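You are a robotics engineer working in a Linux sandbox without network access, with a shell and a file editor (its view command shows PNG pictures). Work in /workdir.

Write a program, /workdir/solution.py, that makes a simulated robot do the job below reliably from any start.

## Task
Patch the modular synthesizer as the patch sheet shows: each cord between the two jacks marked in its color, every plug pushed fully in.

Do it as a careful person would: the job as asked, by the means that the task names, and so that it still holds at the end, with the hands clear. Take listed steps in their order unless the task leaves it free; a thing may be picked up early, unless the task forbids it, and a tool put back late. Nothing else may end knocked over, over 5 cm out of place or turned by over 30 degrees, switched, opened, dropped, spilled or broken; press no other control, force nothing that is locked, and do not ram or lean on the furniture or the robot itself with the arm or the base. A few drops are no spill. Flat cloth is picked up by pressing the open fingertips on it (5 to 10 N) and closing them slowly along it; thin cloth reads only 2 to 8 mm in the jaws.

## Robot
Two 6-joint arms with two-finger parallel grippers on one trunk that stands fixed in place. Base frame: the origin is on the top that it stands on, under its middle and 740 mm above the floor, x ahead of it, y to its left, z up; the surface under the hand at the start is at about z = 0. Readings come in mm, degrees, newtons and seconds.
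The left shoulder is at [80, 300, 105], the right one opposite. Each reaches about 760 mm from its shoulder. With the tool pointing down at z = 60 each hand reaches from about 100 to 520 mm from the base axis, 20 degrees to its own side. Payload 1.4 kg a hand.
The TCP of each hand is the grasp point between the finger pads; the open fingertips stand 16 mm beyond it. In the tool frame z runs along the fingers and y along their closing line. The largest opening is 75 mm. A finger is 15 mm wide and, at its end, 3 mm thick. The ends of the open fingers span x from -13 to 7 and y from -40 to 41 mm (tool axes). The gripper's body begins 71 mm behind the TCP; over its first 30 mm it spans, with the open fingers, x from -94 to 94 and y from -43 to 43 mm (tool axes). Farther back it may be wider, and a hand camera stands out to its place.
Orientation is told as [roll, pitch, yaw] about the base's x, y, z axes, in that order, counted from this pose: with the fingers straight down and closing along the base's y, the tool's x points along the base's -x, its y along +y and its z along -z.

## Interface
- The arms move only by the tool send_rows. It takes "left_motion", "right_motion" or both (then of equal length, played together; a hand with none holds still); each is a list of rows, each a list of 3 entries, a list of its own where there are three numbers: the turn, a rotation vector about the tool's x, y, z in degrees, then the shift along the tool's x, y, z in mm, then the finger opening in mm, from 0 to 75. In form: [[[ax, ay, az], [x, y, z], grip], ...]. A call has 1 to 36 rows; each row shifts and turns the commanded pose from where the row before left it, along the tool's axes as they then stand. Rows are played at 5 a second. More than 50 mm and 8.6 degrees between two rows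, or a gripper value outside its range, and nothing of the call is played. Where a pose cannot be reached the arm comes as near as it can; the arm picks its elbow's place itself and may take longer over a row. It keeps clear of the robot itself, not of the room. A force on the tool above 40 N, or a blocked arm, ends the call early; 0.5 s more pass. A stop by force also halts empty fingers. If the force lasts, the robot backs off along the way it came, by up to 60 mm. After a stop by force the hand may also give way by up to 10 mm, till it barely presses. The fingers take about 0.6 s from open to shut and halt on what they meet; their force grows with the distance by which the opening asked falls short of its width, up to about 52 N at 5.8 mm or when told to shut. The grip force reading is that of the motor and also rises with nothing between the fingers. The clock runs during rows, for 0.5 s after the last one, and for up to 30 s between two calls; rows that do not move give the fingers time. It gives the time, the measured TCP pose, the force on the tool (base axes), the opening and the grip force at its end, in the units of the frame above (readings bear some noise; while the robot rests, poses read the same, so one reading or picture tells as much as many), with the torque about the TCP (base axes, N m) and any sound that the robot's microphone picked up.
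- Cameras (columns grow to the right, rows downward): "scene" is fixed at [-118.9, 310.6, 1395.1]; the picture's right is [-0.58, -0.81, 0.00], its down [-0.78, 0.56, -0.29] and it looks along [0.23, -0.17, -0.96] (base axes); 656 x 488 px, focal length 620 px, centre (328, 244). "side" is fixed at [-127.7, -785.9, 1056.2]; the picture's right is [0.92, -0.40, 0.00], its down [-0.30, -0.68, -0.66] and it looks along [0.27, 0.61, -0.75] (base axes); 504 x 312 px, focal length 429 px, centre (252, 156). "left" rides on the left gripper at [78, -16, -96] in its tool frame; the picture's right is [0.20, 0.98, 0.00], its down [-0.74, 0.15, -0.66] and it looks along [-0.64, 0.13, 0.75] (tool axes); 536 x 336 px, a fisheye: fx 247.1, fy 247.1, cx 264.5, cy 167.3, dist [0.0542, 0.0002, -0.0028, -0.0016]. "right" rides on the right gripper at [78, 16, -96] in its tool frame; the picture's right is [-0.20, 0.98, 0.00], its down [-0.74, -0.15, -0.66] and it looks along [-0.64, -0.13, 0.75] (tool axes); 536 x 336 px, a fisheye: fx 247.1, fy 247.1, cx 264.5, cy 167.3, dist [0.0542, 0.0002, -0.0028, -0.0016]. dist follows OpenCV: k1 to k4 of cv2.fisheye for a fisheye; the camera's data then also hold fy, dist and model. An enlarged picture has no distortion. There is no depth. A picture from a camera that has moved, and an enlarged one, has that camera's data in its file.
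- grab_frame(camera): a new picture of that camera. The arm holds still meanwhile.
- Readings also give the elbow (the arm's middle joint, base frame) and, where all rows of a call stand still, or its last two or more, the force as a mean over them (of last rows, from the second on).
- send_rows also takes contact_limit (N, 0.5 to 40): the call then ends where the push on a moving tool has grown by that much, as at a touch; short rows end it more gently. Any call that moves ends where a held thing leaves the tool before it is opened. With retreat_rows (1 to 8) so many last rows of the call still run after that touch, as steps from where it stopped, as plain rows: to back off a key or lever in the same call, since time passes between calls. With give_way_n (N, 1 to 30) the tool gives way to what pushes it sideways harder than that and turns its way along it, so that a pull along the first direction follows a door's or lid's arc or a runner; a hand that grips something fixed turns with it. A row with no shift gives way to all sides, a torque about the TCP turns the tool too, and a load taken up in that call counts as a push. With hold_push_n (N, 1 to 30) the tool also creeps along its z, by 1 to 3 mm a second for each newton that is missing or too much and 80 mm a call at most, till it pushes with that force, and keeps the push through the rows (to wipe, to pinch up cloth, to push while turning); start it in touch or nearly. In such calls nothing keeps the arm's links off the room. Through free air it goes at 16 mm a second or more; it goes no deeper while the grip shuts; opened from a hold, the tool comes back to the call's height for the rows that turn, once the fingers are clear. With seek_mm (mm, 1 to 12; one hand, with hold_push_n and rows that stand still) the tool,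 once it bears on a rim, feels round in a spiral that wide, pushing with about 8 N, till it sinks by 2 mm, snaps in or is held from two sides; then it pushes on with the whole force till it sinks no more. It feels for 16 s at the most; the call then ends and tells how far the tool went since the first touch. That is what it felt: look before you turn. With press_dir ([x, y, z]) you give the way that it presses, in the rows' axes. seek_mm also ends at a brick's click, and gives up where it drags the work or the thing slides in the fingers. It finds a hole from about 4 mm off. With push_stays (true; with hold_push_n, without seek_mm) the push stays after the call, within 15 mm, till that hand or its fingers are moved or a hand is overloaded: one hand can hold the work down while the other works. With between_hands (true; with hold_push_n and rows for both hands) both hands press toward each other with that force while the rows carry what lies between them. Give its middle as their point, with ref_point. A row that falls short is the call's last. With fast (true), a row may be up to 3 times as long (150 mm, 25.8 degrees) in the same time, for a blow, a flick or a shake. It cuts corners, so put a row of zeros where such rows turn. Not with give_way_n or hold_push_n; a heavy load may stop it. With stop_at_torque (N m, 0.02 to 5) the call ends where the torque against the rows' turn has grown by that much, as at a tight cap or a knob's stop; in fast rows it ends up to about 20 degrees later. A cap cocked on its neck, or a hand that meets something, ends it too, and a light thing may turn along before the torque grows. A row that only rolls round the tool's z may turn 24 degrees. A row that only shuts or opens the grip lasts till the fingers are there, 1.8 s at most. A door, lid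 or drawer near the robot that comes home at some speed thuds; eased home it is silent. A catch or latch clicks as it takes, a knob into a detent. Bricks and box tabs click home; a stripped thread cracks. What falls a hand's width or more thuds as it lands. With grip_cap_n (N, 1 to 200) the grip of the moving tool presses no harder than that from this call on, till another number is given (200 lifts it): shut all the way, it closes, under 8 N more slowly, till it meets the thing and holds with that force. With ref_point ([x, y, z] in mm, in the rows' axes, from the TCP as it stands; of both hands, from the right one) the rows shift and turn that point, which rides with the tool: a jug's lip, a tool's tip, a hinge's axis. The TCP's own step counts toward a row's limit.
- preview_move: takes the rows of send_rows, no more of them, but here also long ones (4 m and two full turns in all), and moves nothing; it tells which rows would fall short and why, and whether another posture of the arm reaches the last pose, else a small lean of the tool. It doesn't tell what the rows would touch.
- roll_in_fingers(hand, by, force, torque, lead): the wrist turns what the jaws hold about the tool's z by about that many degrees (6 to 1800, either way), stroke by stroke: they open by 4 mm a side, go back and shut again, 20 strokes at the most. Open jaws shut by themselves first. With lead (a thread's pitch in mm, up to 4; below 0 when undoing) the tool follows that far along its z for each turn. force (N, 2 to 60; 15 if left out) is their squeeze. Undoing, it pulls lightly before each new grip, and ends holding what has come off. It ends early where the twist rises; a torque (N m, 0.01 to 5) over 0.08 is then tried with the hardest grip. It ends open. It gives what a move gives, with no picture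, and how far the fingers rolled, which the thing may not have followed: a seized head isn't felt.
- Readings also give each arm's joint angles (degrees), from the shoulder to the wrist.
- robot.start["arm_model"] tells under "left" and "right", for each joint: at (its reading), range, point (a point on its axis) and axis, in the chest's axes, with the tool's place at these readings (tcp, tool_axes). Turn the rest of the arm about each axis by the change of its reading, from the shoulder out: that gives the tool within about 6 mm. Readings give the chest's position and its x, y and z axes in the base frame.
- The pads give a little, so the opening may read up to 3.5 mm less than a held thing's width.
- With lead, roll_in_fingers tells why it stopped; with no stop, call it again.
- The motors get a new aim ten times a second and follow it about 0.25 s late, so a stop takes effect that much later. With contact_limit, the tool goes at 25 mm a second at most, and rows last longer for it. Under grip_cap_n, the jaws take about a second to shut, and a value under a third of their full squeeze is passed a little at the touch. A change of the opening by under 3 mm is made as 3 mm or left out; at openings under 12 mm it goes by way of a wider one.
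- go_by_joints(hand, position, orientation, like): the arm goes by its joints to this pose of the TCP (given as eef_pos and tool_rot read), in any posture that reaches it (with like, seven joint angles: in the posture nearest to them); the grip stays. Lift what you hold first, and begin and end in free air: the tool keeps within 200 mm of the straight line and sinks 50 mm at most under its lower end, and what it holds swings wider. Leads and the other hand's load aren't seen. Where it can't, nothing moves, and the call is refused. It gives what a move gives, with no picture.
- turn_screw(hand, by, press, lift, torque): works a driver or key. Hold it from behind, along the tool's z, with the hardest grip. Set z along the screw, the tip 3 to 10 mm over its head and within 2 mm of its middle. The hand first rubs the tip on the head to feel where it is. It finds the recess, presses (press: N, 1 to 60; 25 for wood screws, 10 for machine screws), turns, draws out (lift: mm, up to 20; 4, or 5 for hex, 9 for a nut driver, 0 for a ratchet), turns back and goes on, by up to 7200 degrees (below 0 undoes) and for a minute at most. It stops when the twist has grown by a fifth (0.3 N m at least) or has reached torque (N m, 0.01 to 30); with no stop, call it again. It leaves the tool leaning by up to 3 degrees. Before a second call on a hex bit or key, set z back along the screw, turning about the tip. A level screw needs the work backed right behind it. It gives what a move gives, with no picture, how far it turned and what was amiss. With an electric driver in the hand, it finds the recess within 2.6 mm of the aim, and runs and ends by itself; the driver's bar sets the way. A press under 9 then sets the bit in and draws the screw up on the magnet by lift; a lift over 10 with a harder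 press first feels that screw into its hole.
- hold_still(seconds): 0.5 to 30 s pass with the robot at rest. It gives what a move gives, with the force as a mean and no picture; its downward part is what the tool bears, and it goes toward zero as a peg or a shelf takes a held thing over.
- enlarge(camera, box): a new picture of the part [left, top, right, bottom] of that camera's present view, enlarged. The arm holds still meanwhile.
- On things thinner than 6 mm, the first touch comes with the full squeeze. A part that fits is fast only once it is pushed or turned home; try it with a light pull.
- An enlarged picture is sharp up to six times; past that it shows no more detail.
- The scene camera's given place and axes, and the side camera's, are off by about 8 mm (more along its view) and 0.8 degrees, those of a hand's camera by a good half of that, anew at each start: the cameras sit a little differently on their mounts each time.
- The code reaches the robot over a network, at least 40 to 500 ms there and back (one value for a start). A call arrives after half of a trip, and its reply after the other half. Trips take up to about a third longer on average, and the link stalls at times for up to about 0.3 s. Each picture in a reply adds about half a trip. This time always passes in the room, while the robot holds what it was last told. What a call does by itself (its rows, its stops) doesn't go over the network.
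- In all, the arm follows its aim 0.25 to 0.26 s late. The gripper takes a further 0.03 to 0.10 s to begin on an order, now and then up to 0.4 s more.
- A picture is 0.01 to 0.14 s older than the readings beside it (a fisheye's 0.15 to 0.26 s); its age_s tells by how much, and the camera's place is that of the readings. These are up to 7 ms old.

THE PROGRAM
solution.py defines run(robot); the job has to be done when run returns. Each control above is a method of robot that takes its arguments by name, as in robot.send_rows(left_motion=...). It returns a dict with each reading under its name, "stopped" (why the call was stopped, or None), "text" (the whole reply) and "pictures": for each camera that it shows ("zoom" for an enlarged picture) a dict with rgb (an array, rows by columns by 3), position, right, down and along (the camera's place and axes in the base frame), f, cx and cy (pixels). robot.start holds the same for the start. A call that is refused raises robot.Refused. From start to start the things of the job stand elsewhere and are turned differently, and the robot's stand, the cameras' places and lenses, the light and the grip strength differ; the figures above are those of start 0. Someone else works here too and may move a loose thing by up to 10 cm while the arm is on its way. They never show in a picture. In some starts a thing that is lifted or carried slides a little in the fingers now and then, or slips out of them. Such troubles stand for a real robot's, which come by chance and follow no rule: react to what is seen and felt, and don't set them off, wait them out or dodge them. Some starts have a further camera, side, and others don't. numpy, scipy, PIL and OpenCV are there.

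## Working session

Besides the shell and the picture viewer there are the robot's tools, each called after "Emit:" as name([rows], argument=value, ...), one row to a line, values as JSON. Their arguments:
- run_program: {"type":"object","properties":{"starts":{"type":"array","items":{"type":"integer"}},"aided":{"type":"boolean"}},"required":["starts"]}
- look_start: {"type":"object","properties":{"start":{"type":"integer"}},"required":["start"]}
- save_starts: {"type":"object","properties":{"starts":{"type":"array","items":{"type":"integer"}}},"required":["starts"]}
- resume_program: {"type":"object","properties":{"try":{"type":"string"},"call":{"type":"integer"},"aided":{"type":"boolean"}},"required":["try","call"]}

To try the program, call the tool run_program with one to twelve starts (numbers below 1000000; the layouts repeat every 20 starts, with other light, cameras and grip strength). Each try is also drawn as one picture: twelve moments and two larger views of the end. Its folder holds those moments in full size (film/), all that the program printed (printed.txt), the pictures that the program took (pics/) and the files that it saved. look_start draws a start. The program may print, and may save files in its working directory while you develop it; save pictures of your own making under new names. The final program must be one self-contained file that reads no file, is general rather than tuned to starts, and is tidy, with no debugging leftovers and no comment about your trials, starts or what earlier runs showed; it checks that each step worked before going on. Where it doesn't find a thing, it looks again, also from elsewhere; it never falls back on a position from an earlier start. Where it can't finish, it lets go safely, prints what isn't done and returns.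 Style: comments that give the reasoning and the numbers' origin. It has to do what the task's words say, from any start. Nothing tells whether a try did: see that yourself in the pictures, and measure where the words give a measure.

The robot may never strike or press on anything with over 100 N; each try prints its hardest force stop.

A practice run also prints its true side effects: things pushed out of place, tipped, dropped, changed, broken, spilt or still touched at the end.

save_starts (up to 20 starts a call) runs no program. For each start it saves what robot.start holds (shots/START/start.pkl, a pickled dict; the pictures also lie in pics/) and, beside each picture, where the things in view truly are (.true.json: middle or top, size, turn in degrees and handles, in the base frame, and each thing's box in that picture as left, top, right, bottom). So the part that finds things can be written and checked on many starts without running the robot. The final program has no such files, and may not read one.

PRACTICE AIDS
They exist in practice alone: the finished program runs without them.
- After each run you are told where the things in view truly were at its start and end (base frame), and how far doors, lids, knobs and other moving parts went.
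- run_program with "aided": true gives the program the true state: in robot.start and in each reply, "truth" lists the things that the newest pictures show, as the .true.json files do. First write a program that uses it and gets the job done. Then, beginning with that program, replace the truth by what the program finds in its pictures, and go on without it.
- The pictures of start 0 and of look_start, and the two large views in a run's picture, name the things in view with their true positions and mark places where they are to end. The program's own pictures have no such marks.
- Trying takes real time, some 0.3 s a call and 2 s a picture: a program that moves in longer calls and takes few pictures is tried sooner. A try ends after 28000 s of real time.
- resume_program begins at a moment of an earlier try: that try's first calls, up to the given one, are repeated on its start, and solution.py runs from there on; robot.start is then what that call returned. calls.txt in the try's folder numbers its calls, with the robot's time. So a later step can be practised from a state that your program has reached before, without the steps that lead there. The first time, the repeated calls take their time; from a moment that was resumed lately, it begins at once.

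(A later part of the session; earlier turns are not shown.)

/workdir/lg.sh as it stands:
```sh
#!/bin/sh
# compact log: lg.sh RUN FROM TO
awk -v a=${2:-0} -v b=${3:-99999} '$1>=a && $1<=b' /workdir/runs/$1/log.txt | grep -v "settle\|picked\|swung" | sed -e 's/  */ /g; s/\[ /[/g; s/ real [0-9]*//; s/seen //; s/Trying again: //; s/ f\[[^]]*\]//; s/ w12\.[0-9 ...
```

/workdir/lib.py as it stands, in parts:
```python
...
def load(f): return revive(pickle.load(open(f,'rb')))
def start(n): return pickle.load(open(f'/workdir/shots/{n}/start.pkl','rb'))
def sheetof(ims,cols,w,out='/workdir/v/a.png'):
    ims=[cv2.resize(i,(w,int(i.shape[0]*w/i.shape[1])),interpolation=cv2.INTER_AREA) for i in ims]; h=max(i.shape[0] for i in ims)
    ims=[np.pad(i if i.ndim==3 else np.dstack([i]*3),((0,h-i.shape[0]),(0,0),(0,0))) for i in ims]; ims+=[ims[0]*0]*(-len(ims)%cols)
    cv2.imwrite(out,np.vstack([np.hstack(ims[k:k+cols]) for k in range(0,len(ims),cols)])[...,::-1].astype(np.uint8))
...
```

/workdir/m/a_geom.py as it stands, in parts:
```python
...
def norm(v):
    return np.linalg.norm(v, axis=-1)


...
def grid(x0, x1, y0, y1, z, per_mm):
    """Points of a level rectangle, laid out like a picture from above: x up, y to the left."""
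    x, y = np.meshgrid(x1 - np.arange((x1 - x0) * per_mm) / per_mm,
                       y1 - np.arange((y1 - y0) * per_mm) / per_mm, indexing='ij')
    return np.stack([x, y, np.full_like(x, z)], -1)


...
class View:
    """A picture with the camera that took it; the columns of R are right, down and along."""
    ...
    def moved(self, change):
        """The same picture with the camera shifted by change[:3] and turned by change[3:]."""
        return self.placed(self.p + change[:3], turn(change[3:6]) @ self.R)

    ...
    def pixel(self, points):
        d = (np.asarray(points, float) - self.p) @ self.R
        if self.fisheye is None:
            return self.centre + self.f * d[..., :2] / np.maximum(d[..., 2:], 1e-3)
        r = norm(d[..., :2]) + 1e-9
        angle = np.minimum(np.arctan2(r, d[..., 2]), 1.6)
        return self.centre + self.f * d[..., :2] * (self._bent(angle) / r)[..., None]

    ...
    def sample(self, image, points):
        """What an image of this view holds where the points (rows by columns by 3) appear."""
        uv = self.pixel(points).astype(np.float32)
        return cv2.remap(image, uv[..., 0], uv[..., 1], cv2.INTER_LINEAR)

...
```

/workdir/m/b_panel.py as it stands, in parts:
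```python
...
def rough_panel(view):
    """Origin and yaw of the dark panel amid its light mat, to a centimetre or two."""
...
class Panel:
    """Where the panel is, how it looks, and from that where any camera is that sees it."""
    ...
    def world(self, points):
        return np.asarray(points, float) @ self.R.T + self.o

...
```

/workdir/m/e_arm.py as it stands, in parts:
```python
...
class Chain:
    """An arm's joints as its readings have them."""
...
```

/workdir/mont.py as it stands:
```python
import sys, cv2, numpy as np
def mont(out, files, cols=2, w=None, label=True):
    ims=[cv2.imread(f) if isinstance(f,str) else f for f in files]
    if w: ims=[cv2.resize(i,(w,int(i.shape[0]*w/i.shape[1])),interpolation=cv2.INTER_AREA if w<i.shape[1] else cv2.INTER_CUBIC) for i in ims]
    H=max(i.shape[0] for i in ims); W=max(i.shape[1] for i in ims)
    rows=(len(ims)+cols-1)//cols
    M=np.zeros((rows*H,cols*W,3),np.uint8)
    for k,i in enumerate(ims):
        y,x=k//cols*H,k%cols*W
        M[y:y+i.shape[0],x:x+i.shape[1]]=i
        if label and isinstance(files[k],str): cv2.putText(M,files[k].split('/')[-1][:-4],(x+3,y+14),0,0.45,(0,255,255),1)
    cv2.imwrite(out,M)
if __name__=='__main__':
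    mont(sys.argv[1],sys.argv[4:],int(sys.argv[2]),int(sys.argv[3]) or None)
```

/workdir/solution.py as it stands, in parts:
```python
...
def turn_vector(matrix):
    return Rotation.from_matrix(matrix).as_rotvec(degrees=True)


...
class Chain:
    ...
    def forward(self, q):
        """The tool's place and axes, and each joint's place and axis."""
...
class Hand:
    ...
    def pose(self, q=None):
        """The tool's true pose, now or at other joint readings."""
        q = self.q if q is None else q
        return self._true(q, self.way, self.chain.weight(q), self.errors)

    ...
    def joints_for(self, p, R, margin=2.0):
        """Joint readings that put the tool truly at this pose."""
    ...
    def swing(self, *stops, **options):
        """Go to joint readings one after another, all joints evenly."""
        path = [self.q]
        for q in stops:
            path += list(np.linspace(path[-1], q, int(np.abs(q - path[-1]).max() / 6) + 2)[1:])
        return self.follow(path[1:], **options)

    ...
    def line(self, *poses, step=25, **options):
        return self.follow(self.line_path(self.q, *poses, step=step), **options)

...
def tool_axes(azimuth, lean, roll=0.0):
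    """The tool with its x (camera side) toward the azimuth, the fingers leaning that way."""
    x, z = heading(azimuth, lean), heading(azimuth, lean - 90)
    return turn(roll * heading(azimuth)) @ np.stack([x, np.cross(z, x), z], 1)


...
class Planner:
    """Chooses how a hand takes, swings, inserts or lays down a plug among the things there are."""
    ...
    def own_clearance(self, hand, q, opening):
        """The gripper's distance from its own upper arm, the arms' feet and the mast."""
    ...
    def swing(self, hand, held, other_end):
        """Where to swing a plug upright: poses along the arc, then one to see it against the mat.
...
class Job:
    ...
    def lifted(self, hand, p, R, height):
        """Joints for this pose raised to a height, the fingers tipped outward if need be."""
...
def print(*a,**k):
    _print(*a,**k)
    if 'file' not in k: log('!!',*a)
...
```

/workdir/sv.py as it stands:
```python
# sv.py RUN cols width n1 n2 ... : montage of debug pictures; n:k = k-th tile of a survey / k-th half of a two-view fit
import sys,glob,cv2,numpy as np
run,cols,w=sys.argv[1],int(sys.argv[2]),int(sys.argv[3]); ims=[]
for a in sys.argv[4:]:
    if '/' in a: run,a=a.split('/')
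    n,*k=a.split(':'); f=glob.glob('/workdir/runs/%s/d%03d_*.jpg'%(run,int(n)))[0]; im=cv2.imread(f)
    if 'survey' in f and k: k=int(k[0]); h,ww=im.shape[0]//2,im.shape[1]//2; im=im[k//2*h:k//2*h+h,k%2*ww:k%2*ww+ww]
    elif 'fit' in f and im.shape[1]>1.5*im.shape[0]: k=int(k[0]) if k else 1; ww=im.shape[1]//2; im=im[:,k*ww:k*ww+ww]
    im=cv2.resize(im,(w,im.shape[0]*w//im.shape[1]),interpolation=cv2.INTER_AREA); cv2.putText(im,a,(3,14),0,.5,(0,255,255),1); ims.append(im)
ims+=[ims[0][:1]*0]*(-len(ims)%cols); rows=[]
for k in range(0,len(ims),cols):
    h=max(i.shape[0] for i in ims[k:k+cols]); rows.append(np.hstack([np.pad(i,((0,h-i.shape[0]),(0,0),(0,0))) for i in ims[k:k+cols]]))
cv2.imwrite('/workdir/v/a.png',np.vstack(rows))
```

View /workdir/v/a.png

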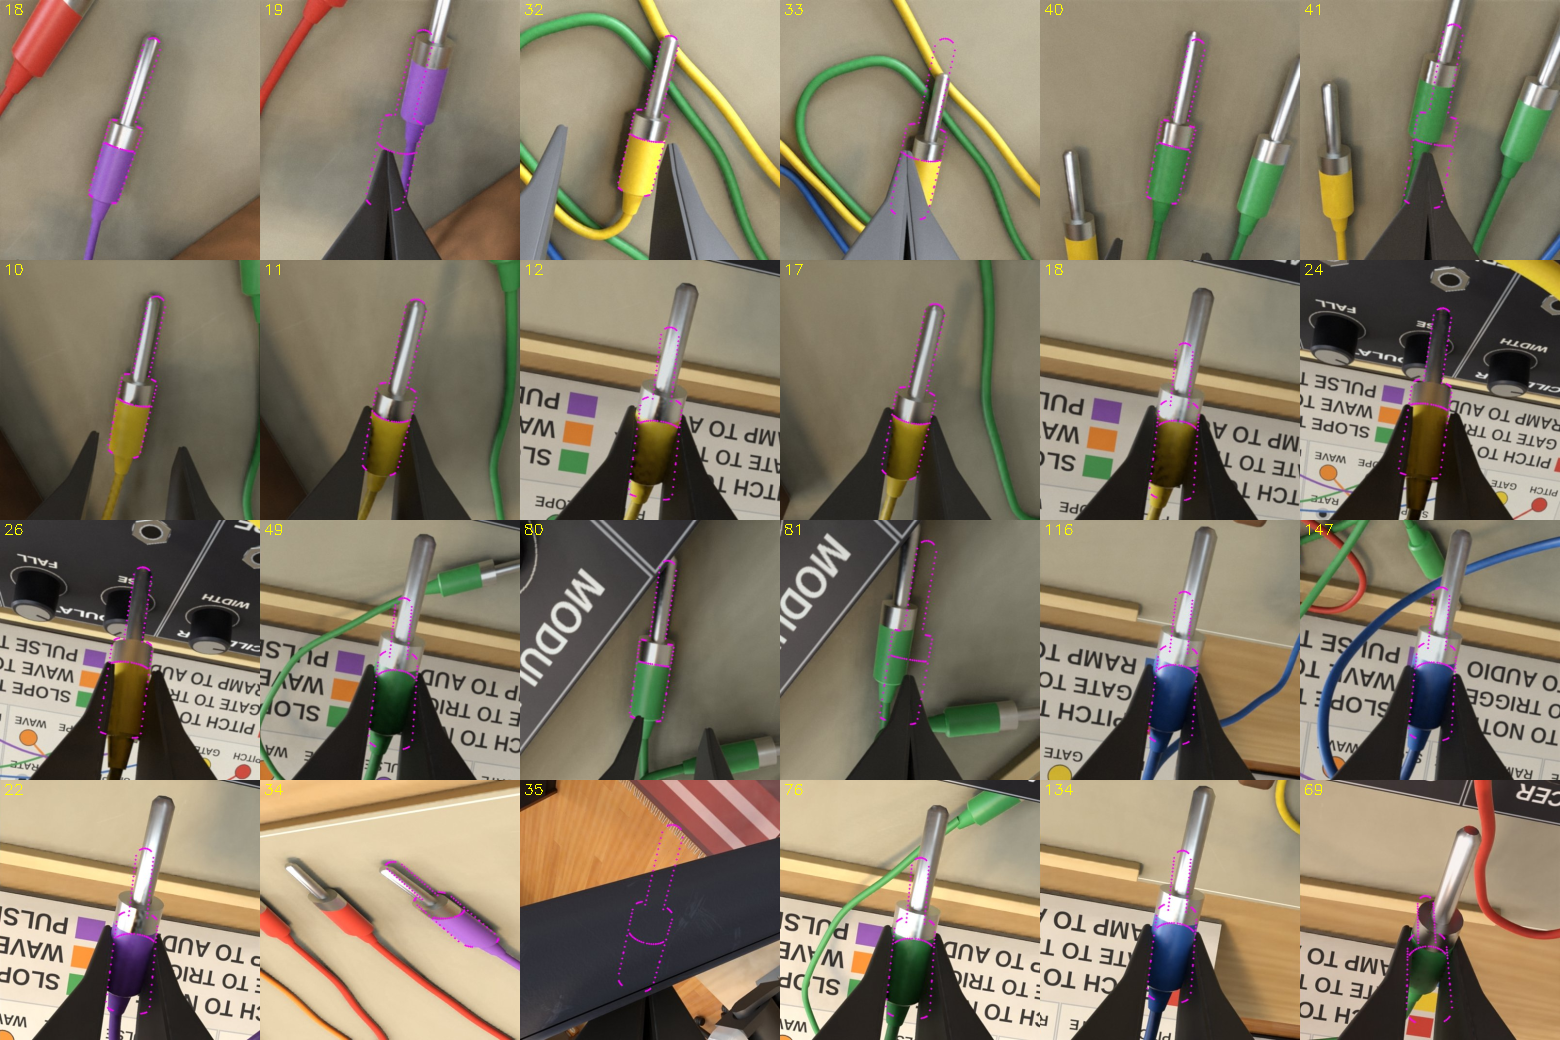

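```bash
cd /workdir; cat m/*.py > solution.py; cat >> solution.py <<'E'
import pickle
def run(robot):
    job=Job(robot); h=job.hands[0]; pl=Planner(None,job.hands,None); out=[]
    rng=np.random.default_rng(0); n=0
    while len(out)<260:
        p=np.array([rng.uniform(150,300),rng.uniform(150,420),rng.choice([25,82,140,200])]); R=tool_axes(180+rng.uniform(-90,90),rng.uniform(-45,15),rng.uniform(-15,15))
        try: q=h.joints_for(p,R,3)
        except Unreachable: continue
        g=pl.own_clearance(h,q,26)
        if not -15<g<70: continue
        P,Q=h.chain.forward(q)[:2]; a,A=h.aim
        r=robot.preview_move(left_motion=[[turn_vector(A.T@Q).tolist(),((P-a)@A).tolist(),26]])
        out.append((q,g,r['text']))
    pickle.dump(out,open('prev.pkl','wb'))
    bad=[o for o in out if 'short' in o[2]]
    for o in sorted(out,key=lambda o:o[1])[::65]: print(o[0].round(),round(o[1]),o[2][:400])
    q=min(out,key=lambda o:o[1])[0]; p,R=h.pose(q)
    q=h.joints_for(np.array([196,284,80.]),tool_axes(207,-30)); p,R=h.pose(q)
    h.swing(job.lifted(h,p,R,180)); print(h.reply['text'][:300]); h.line((p,R)); print(h.reply['text']); print(h.aim[0],h.p)
    h.swing(job.lifted(h,p,R,180)); print(h.aim[0],h.p)
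E
```

```text
(no output)
```

Emit:
run_program(starts=[22])

```text
start 22: the program ran to its end; ended at 49 s after 265 calls; force stops 0; side effects: none; picture: runs/017_start22/film.png
truly, at the start (base frame, mm): red patch cord middle [319.0, -152.0, 12.0]; red patch plug middle [192.0, -127.0, 16.0], turned -92.0 degrees; red patch plug middle [190.0, -167.0, 16.0], turned -92.0 degrees; yellow patch cord middle [339.0, 418.0, 12.0]; yellow patch plug middle [212.0, 442.0, 16.0], turned -92.0 degrees; yellow patch plug middle [211.0, 402.0, 16.0], turned -92.0 degrees; blue patch cord middle [345.0, 578.0, 12.0]; blue patch plug middle [218.0, 602.0, 16.0], turned -92.0 degrees; blue patch plug middle [216.0, 562.0, 16.0], turned -92.0 degrees; green patch cord middle [342.0, 498.0, 12.0]; green patch plug middle [215.0, 522.0, 16.0], turned -92.0 degrees; green patch plug middle [213.0, 482.0, 16.0], turned -92.0 degrees; orange patch cord middle [316.0, -232.0, 12.0]; orange patch plug middle [189.0, -207.0, 16.0], turned -92.0 degrees; orange patch plug middle [188.0, -247.0, 16.0], turned -92.0 degrees; purple patch cord middle [322.0, -72.0, 12.0]
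truly, at the end (base frame, mm): red patch cord middle [319.0, -152.0, 12.0]; red patch plug middle [192.0, -127.0, 16.0], turned -92.0 degrees; red patch plug middle [190.0, -167.0, 16.0], turned -92.0 degrees; yellow patch cord middle [339.0, 418.0, 12.0]; yellow patch plug middle [212.0, 442.0, 16.0], turned -92.0 degrees; yellow patch plug middle [211.0, 402.0, 16.0], turned -92.0 degrees; blue patch cord middle [345.0, 578.0, 12.0]; blue patch plug middle [218.0, 602.0, 16.0], turned -92.0 degrees; blue patch plug middle [216.0, 562.0, 16.0], turned -92.0 degrees; green patch cord middle [342.0, 498.0, 12.0]; green patch plug middle [215.0, 522.0, 16.0], turned -92.0 degrees; green patch plug middle [213.0, 482.0, 16.0], turned -92.0 degrees; orange patch cord middle [316.0, -232.0, 12.0]; orange patch plug middle [189.0, -207.0, 16.0], turned -92.0 degrees; orange patch plug middle [188.0, -247.0, 16.0], turned -92.0 degrees; purple patch cord middle [322.0, -72.0, 12.0]
[  2. -69. 161.  58. 111.  43.] -15 left hand would fall short: row 1 (row 1: the arm would meet the robot's body; short by 16.0 mm and 4.0 degrees; no clear posture reaches the last pose from here; it does with the tool turned by [-2.0, 14.0, 5.0] degrees about the base axes)
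[ 15. -33. 150.  59. 116.  66.] 17 every row is in reach
[-34. -17. 128.  67.  88. -30.] 39 every row is in reach
[ 36. -33. 111.  75. 101.   1.] 54 every row is in reach
time: 45.2
left_eef_pos: [196.0, 284.5, 182.8]
left_tool_rot: [-0.9, -30.7, 27.3]
left_contact_force: [0.7, 0.7, 0.8]
left_mean force: [0.77, 1.07, 1.32]
left_torque: [-0.03, 0.01, -0.04]
left_gripper_width: 75.1
left_grasp_force: 0.0
left_joint angles: [20.5, -41.3, 0.0, 118.4, 80.5, 111.5, 43.2]
l
time: 47.3
left_eef_pos: [197.3, 282.4, 82.6]
left_tool_rot: [-0.5, -30.6, 27.0]
left_contact_force: [0.1, 0.0, 1.6]
left_mean force: [0.56, 0.44, 1.07]
left_torque: [0.01, 0.08, -0.06]
left_gripper_width: 75.1
left_grasp_force: 0.0
left_joint angles: [21.5, -47.7, 0.0, 143.7, 62.2, 112.0, 44.1]
left_elbow: [-102.9, 364.0, 282.9]
right_eef_pos: [398.2, -294.9, 122.1]
right_tool_rot: [0.6, 1.1, -0.4]
right_contact_force: [0.3, -0.4, -0.6]
right_mean force: [-0.09, -0.22, 0.05]
right_torque: [0.04, 0.02, 0.04]
right_gripper_width: 75.1
right_grasp_force: 0.1
right_joint angles: [0.5, 25.9, 0.0, 73.6, 81.6, 89.4, 0.9]
right_elbow: [195.0, -299.1, 343.0]
left joints allow a turn about the tool's z of: [10.0, -20.0]
chest position: [0.0, 0.0, 104.9]
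chest axes: [[1.0, 0.0, 0.0], [0.0, 1.0, 0.0], [0.0, 0.0, 1.0]]
[199.58335365 283.11707856  79.88531779] [197.3 282.4  82.6]
[197.21697563 283.20456686 183.02128182] [197.9 284.4 179.7]
```

```bash
cd /workdir; cat > t2.py <<'E'
from lib import *
import re
out=pickle.load(open('runs/017_start22/prev.pkl','rb')); c=Chain(start(0),'left')
rows=[]
for q,g,t in sorted(out,key=lambda o:o[1]):
    if 'short' in t:
        p,R,pts,_=c.forward(q); rows.append(1); print(round(g),q.round(),p.round(),re.sub('.*row 1: ','',t)[:62].replace('the arm would meet the','').replace('short by',''))
print(len(rows),[ (round(g)) for q,g,t in sorted(out,key=lambda o:o[1]) if 'short' not in t][:30])
E
python3 t2.py; sed -n '/ 17[0-9]\.\| 18[0-9]\.\| 19[0-9]\./p' runs/016_start22/calls.txt | tr '\n' ';'; ls runs/016_start22/film; grep -n "" runs/016_start22/log.txt | sed -n 20,24p >/dev/null; cd runs/016_start22; python3 ../../mont.py ../../v/a.png 3 450 d006_back.jpg d007_fit.jpg d008_back.jpg
```

```text
-15 [  2. -69. 161.  58. 111.  43.] [173. 329.  28.]  robot's body;  16.0 mm and 4.0 
-15 [ -1. -50. 155.  62. 101.  46.] [154. 302.  27.]  robot's body;  26.0 mm and 5.0 
-13 [ 67. -47. 149.  42. 116.  11.] [191. 161.  85.]  robot's body;  58.0 mm and 15.0
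-11 [-31. -19. 143.  48. 103.  -3.] [175. 417.  27.]  robot's body;  36.0 mm and 4.0 
-11 [-23. -48. 150.  36.  84. -13.] [253. 373.  86.]  robot's body;  17.0 mm and 5.0 
-10 [ 18. -59. 158.  57.  96.  33.] [164. 260.  27.]  robot's body;  41.0 mm and 5.0 
-8 [  4. -16. 141.  52.  93.  -0.] [212. 298.  27.]  robot's body;  18.0 mm and 1.0 
-7 [-43. -42. 154.  55.  67. -44.] [172. 353.  27.]  robot's body;  78.0 mm and 9.0 
-7 [-68. -54. 133.  72.  67. -17.] [151. 383. 142.]  robot's body;  18.0 mm and 4.0 
-6 [ 43. -48. 163.  28. 117.  15.] [233. 229.  28.]  robot's body;  23.0 mm and 6.0 
-5 [  7. -58. 135.  66. 100.   5.] [193. 309. 143.]  robot's body;  18.0 mm and 3.0 
-5 [ 37. -27. 147.  51.  87. -27.] [181. 224.  27.]  robot's body;  27.0 mm and 7.0 
-4 [-59. -29. 135.  63.  77. -13.] [158. 412.  84.]  robot's body;  31.0 mm and 5.0 
-4 [ 13. -14. 140.  51.  79. -18.] [212. 245.  27.]  robot's body;  9.0 mm and 1.0 d
-3 [-30. -61. 147.  63.  92.  18.] [166. 352.  85.]  robot's body;  4.0 mm and 1.0 d
-3 [ 33. -46. 143.  83. 125.  77.] [152. 312.  84.]  robot's body;  13.0 mm and 3.0 
-3 [ 13. -29. 148.  45.  85. -26.] [220. 269.  27.]  robot's body;  22.0 mm and 5.0 
-2 [ 19. -34. 151.  55.  92. -32.] [179. 290.  27.]  robot's body;  23.0 mm and 5.0 
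-2 [-14. -49. 155.  55.  90.  34.] [176. 305.  27.]  robot's body;  4.0 mm and 1.0 d
-2 [-42. -23. 144.  49.  95.  11.] [172. 406.  27.]  robot's body;  9.0 mm and 2.0 d
-1 [ 18. -58. 135.  65.  79. -23.] [186. 246. 143.]  robot's body;  17.0 mm and 5.0 
1 [ 32. -40. 140.  63.  70. -37.] [158. 199.  84.]  robot's body;  14.0 mm and 4.0 
2 [ 31. -57. 134.  67.  74. -28.] [159. 209. 143.]  robot's body;  11.0 mm and 3.0 
2 [ 51. -16. 144.  60.  96. -23.] [152. 241.  26.]  robot's body;  32.0 mm and 9.0 
3 [ 40. -54. 144.  67. 113.  35.] [168. 262.  84.]  robot's body;  36.0 mm and 5.0 
5 [ 14. -33. 150.  64. 100.  61.] [154. 267.  26.]  robot's body;  24.0 mm and 4.0 
8 [ 47. -28. 148.  45.  92. -28.] [192. 200.  27.]  robot's body;  5.0 mm and 1.0 d
9 [-69. -61. 148.  66.  58. -65.] [155. 391.  85.]  robot's body;  89.0 mm and 14.0
9 [ -6. -48. 141.  74. 101.  55.] [162. 308.  84.]  robot's body;  16.0 mm and 4.0 
10 [ 55. -20. 146.  54. 101. -26.] [174. 228.  26.]  robot's body;  10.0 mm and 3.0 
10 [  6. -34. 154.  58. 104. -49.] [164. 362.  26.]  robot's body;  15.0 mm and 3.0 
10 [ 27. -41. 146.  43.  60. -33.] [200. 157.  85.]  robot's body;  12.0 mm and 4.0 
21 [ 46. -37. 151.  60. 116.  80.] [171. 232.  27.]  robot's body;  13.0 mm and 2.0 
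21 [ -3. -40. 140.  74.  87.  57.] [164. 260.  84.]  robot's body;  17.0 mm and 4.0 
22 [ -9. -40. 140.  72.  91. -49.] [162. 353.  84.]  robot's body;  11.0 mm and 2.0 
23 [ 20. -31. 149.  65.  96.  92.] [162. 236.  26.]  robot's body;  14.0 mm and 4.0 
24 [-34. -45. 142.  67.  91.  49.] [181. 344.  84.]  robot's body;  5.0 mm and 2.0 d
24 [ -5. -44. 145.  71.  74.  67.] [171. 226.  84.]  robot's body;  11.0 mm and 3.0 
31 [ 22. -45. 142.  67.  95.  64.] [174. 225.  84.]  robot's body;  5.0 mm and 1.0 d
32 [-44. -31. 136.  81.  69. -89.] [152. 365.  83.]  robot's body;  9.0 mm and 2.0 d
34 [ -3. -25. 148.  63.  91. -73.] [170. 351.  26.]  robot's body;  6.0 mm and 2.0 d
41 [-4, 1, 1, 2, 4, 5, 5, 5, 7, 7, 7, 8, 8, 9, 9, 9, 9, 10, 11, 12, 13, 13, 14, 14, 14, 14, 15, 15, 15, 15]
83 170.7 s send_rows;84 170.9 s grab_frame;85 171.8 s enlarge;86 173.2 s send_rows;87 175.1 s send_rows;88 176.7 s send_rows;89 178.4 s send_rows;90 179.2 s send_rows;91 180.9 s send_rows;92 183.2 s send_rows;93 184.7 s send_rows;94 187.4 s send_rows;95 189.5 s send_rows;96 191.1 s send_rows;97 192.6 s send_rows;98 194.1 s send_rows;99 195.5 s send_rows;100 196.6 s send_rows;101 199.4 s send_rows;00_0s.png
01_83s.png
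02_199s.png
03_313s.png
04_610s.png
05_936s.png
06_1285s.png
07_1759s.png
08_2401s.png
09_2803s.png
10_3278s.png
11_3784s.png
```

```bash
cd /workdir; grep -B7 "held thing left" runs/016_start22/log.txt | sed 's/  */ /g' | cut -c1-100; grep -B5 "passed its limit" runs/016_start88/log.txt | sed 's/  */ /g' | cut -c1-100;  ./lg.sh 016_start88 89 620; ./lg.sh 016_start155 780 900; grep -c "" runs/016_start*/log.txt; grep -h " back " runs/016_start*/log.txt | awk '{printf "%s ",$3}'
```

```text
1960 search 126 b[ 11 443 -48] az189 r-8 s0.18
1978 search 127 b[ 11 443 -48] az189 r-8 s0.18
1994 search 128 b[ 11 443 -48] az189 r-8 s0.18
2000 search 129 b[ 11 431 -45] az180 r2 s0.38 b[ 11 392 -45] az180 r2 s0.37
2000 pick left b[ 11 431 -45] az180 r2 s0.38 False
2009 fit 130 b[ 11 427 -44] az178 r-6 s0.37 seen [1, 1]
2012 fit 131 b[ 12 428 -46] az179 r-9 s0.33 seen [1]
2027 !! Trying again: the left arm was stopped (stopped in row 4 (left hand): the held thing left th
--
2632 !! Trying again: the plug did not go home in back jack 7.
2632 lay left b[205 150 -45] az60 r0 s0.00
2666 SURVEY 173 9 of 9 o[ 109 -259 -45] az239 r-0 s0.30 real 2027
2682 search 174 o[ 111 -259 -45] az237 r-3 s0.40
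2682 pick left o[ 111 -259 -45] az237 r-3 s0.40 False
2709 fit 175 o[ 110 -257 -49] az235 r-5 s0.34 seen [1, 1]
2712 fit 176 o[ 111 -256 -49] az234 r-4 s0.31 seen [1]
2726 !! Trying again: the left arm was stopped (stopped in row 4 (left hand): the held thing left th
 904 !! Trying again: the red plug is no longer where it was.
 907 SURVEY 64 6 of 11 b[ 9 425 -45] az179 r1 s0.37 real 809
 916 search 65
 919 search 66
 922 search 67
 926 !! Trying again: the left arm was stopped (stopped in row 5 (left hand): the force on the tool 

91 SURVEY 1 12 of 12 o[125 180 7] az208 r2 s0.20 o[30 183 7] az225 r3 s0.20 | pick left o[30 183 7] az225 r3 s0.20 | fit 2 o[33 186 3] az223 r-4 s0.18 [1, 1] | !! the orange plug cannot be taken where it lies.
115 SURVEY 3 12 of 12 o[126 181 7] az215 r-7 s0.20 o[32 184 7] az224 r2 s0.19 | search 4 o[127 181 -44] az248 r22 s0.25 o[179 183 -46] az2 r-31 s0.21 | pick left o[179 183 -46] az2 r-31 s0.21 True | fit 5 o[156 184 -63] az21 r-66 s0.13 [0, 0] | !! the orange plug is no longer where it was.
150 SURVEY 6 12 of 12 o[125 181 7] az210 r-9 s0.21 o[88 182 8] az326 r-4 s0.19 | pick left o[88 182 8] az326 r-4 s0.19 True | fit 7 o[90 187 4] az316 r5 s0.17 [1, 1] | fit 8 o[88 188 3] az313 r5 s0.15 [0] | !! the orange plug is no longer where it was.
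182 SURVEY 9 12 of 12 p[9 -225 -45] az180 r-0 s0.32 p[8 -265 -45] az180 r2 s0.32 | pick right p[9 -225 -45] az180 r-0 s0.32 | fit 10 p[10 -225 -46] az181 r-10 s0.32 [1, 1] | fit 11 p[10 -224 -47] az180 r-5 s0.30 [1] | fit 12 p[-2.9 -1.1 10.5] az360 r3 s0.24 [1] | fit 13 p[-4.6 -0.5 10.4] az356 r36 s0.19 [1, 1] | insert 6 | back 0.25 14 | missed: the plug did not enter front jack 7 | fit 15 p[-4.5 -1. 11.7] az359 r68 s0.23 [1, 1] | insert 6 | back 1.0 16 | push r p[-10.6 -109.8 48.5] az 179 tip [-1.5 -0.2 -11.1] | heard snap r p[-11.7 -111.6 25.7] | back 0.25 17 | seated 6
354 SURVEY 18 11 of 11 p[24 -253 -45] az207 r-0 s0.31 | pick left p[24 -253 -45] az207 r-0 s0.31 | fit 19 p[25 -251 -47] az207 r-8 s0.33 [1, 1] | fit 20 p[24 -252 -46] az206 r-8 s0.28 [1] | fit 21 p[-1.6 0.2 10.1] az0 r2 s0.25 [1] | fit 22 p[-5.9 2. 6.5] az2 r62 s0.14 [0, 0] | !! the purple plug is not in the fingers as it should be. | lay left p[110 -260 -45] az220 r0 s0.00
438 SURVEY 23 11 of 11 p[31 -289 -45] az178 r-2 s0.34 | search 24 p[32 -289 -46] az179 r3 s0.36 | pick left p[32 -289 -46] az179 r3 s0.36 | fit 25 p[26 -288 -38] az178 r2 s0.35 [1, 1] | fit 26 p[29 -289 -42] az179 r-1 s0.34 [1] | fit 27 p[-1.2 -0.5 12.4] az0 r12 s0.24 [1] | fit 28 p[-4.9 -0.4 16.1] az1 r42 s0.26 [1, 1] | insert 3 | back None 29 | missed: the plug has slid in the fingers | fit 30 p[-5.5 -0.4 16.7] az1 r43 s0.25 [1, 1] | insert 3 | back 0.25 31 | push l p[-15.3 23.7 47.6] az 180 tip [1.3 0.9 -10.2] | missed: the plug did not go home in front jack 4 | !! the plug did not go home in front jack 4. | lay left p[10 -260 -45] az180 r0 s0.00
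592 SURVEY 32 11 of 11 p[21 -264 -45] az185 r-5 s0.36 | pick left p[21 -264 -45] az185 r-5 s0.36 | fit 33 p[19 -265 -46] az182 r-3 s0.33 [1, 1] | fit 34 p[19 -265 -46] az182 r-3 s0.22 [1] | fit 35 p[-4.7 0.3 9.1] az0 r2 s0.00 [0] | !! the purple plug is not in the fingers as it should be.

782 SURVEY 50 9 of 9 g[196 30 -45] az142 r-0 s0.29 g[217 145 -45] az126 r-2 s0.28 | search 51 g[194 31 -44] az148 r2 s0.29 g[216 146 -45] az125 r-9 s0.29 | pick left g[216 146 -45] az125 r-9 s0.29 | fit 52 g[217 146 -46] az124 r-6 s0.28 [1, 1] | fit 53 g[217 146 -47] az124 r-6 s0.29 [1] | fit 54 g[2.5 0.4 14. ] az0 r18 s0.22 [1] | fit 55 g[-1.4 0.5 19.5] az2 r61 s0.22 [1, 1] | insert 4 | back 0.5 56 | push l p[-11. -19.9 56.7] az 181 tip [-0. 2.1 -10.2] | missed: the plug did not go home in front jack 5 | fit 57 g[-2.2 0.1 18.7] az3 r66 s0.20 [1, 1] | insert 4 | back 0.0 58
runs/016_start0/log.txt:329
runs/016_start155/log.txt:386
runs/016_start22/log.txt:436
runs/016_start88/log.txt:361
-0.5 0.0 0.0 -0.25 0.0 -0.75 0.5 -1.0 -1.25 -0.25 1.75 -1.25 -0.25 Trying 0.0 -0.25 None -1.25 the Trying 0.0 0.0 -4.25 -4.25 1.25 3.75 1.0 0.5 None 0.25 the Trying -0.5 0.0 0.25 -0.25 0.5 0.0 None -1.25 the 0.25 -0.75 0.25 None 0.0 the 1.75 -1.0 -0.25 0.25 0.0 -0.25 -0.25 -0.25 0.0 0.25 -0.25 -0.25 the -0.25 the Trying 0.0 -0.25 0.25 -0.5 -0.25 -0.5 0.25 -0.25 0.25 1.0 0.25 None 0.25 -0.25 -0.25 -0.5 0.5 1.0 the -0.25 0.0 -0.25 -0.25 0.25 -0.25 0.0 -0.5 0.0 0.5 
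```

```bash
cd /workdir; cat >> lib.py <<'E'
def pic(f):
    j=json.load(open(f.replace('.png','.json'))); j['rgb']=cv2.imread(f)[...,::-1].copy(); return j
def run_tiles(run):
    "panel and the surveys' tiles of a run"
    fs=sorted(glob.glob('/workdir/runs/%s/pics/*.png'%run),key=lambda f:int(f.split('/')[-1].split('_')[0]))
    sc=View(pic([f for f in fs if 'scene' in f][1])); z=[]
    for f in fs:
        if 'zoom' in f and json.load(open(f.replace('.png','.json')))['position'][2]>900: z.append(f)
    pan=Panel([View(pic(f)) for f in z[:2]],*rough_panel(sc))
    z=z[3:]; return pan,[[f for f in z[k:k+4]] for k in range(0,len(z)-3,4)]
E
cat > t2.py <<'E'
from lib import *
ims=[]
for r in ('0','22','155','88'):
    pan,T=run_tiles('016_start'+r); print(r,len(T),pan.o)
    vs=[View(pic(f)).moved(pan.camera_error) for f in T[0]]
    def col(P):
        v=max(vs,key=lambda v:-norm(v.pixel(pan.world(P)).mean((0,1))-v.size/2)); c=np.median(v.sample(v.rgb,pan.world(P)).reshape(-1,3),0); return c
    def hsv(c): h=cv2.cvtColor(np.float32([[c]]),cv2.COLOR_RGB2HSV)[0,0]; return '%3.0f/%.2f/%3.0f'%tuple(h)
    mat=col(grid(160,230,-150,150,-52,.3)); dark=col(grid(60,75,-150,150,0,.3)); w=np.array([235,220,185.])/mat; w/=w.mean()
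    print('  mat',mat,hsv(mat),'dark',dark,hsv(dark))
    for g in (1,w):
        print('  ',*['%s %s'%(n,hsv(g*col(grid(4,16,y-2,y+2,-40,1)))) for n,y in dict(y=245+20,r=-305,o=-385,o2=-425,p=-225,b=385).items()],'cheek',hsv(g*col(grid(0,100,183,188,0,1))),'table',hsv(g*col(grid(275,285,250,400,-61,1))))
    ims+=[vs[3].rgb]
sheetof(ims,2,656)
E
python3 t2.py
```

```text
0 31 [235.9  66.   61. ]
  mat [201. 188. 159.]  41/0.21/201 dark [84. 77. 77.]   0/0.08/ 84
   y  48/0.72/242 r   7/0.61/238 o  28/0.59/250 o2  28/0.60/250 p 281/0.41/204 b 216/0.55/189 cheek  25/0.48/153 table  34/0.46/178
   y  48/0.72/243 r   7/0.62/238 o  28/0.60/250 o2  28/0.60/250 p 282/0.40/203 b 216/0.55/188 cheek  25/0.48/153 table  34/0.46/178
22 43 [206.4 179.   61. ]
  mat [191. 181. 160.]  41/0.16/191 dark [75. 73. 77.] 270/0.05/ 77
   y  45/0.71/224 r   4/0.56/219 o  24/0.63/248 o2  24/0.63/249 p 276/0.41/194 b 217/0.60/174 cheek  23/0.42/139 table  31/0.51/119
   y  45/0.73/230 r   6/0.59/224 o  24/0.66/254 o2  25/0.65/255 p 283/0.38/187 b 215/0.58/168 cheek  25/0.46/142 table  32/0.54/122
155 35 [248.7 227.3  61. ]
  mat [199. 183. 154.]  39/0.23/199 dark [81. 76. 77.] 348/0.06/ 81
   y  46/0.70/240 r   5/0.57/236 o  26/0.58/252 o2  26/0.57/252 p 283/0.38/200 b 216/0.57/182 cheek  23/0.47/145 table  32/0.55/139
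   y  47/0.70/238 r   6/0.56/233 o  27/0.57/249 o2  27/0.56/249 p 281/0.38/202 b 215/0.57/183 cheek  24/0.46/143 table  33/0.54/137
88 37 [271.8 169.4  61. ]
  mat [207. 197. 166.]  45/0.20/207 dark [77. 74. 74.]   0/0.04/ 77
   y  52/0.68/254 r   8/0.57/252 o  32/0.50/255 o2  32/0.50/255 p 281/0.38/226 b 214/0.61/196 cheek  27/0.55/148 table  35/0.48/176
   y  50/0.69/257 r   8/0.58/255 o  31/0.51/258 o2  31/0.51/258 p 283/0.38/225 b 214/0.60/195 cheek  26/0.56/150 table  34/0.49/178
```

View /workdir/v/a.png

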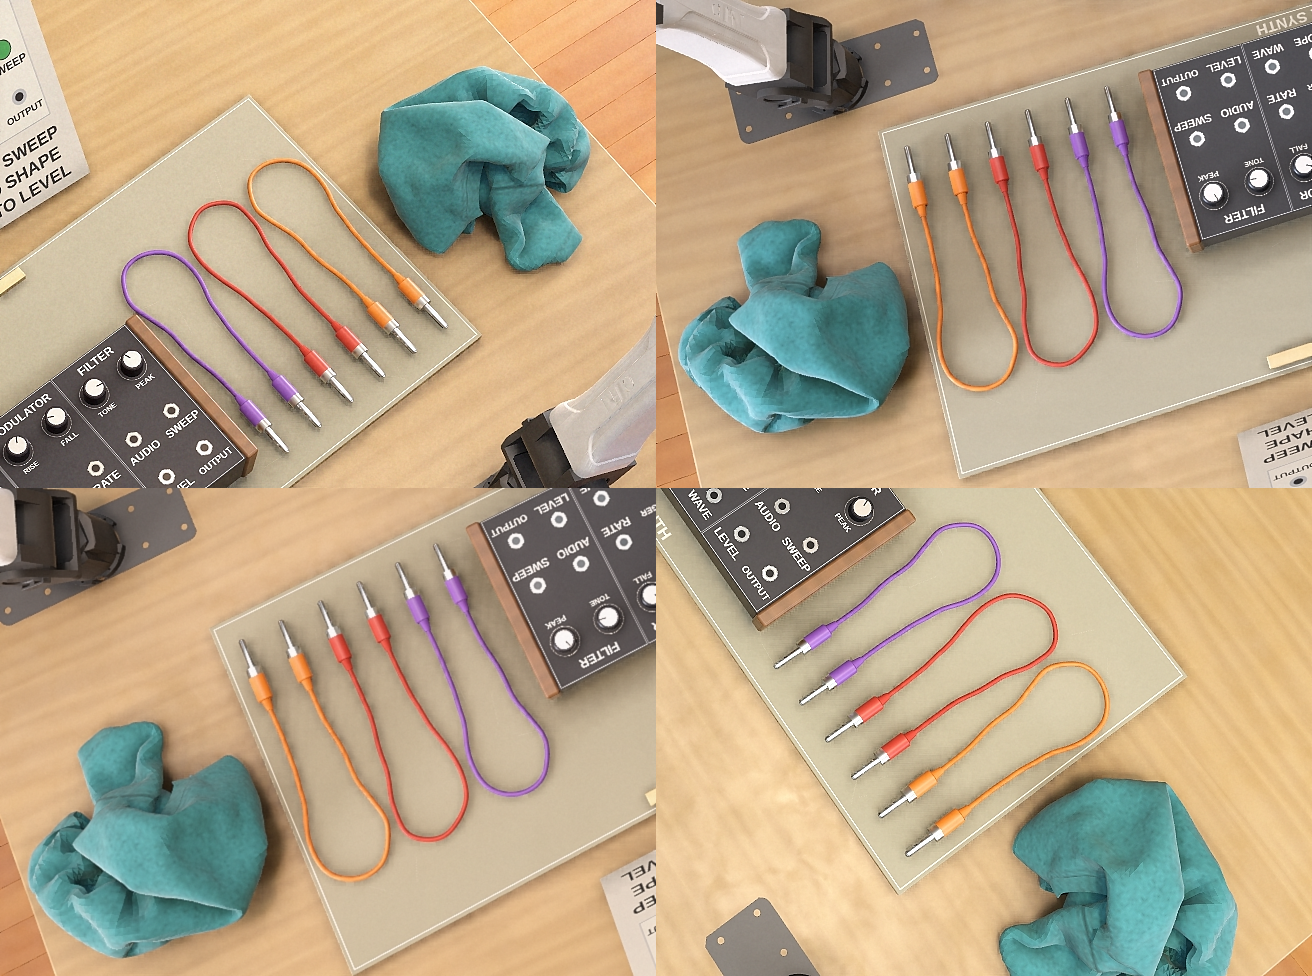

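```bash
cd /workdir; python3 sv.py 016_start0 5 300 41 42 43 46 47 71 72 73 79 102 103 100 85 109 016_start88/29 016_start155/56 58 016_start22/6 016_start0/111 016_start88/31
```

```text
(no output)
```

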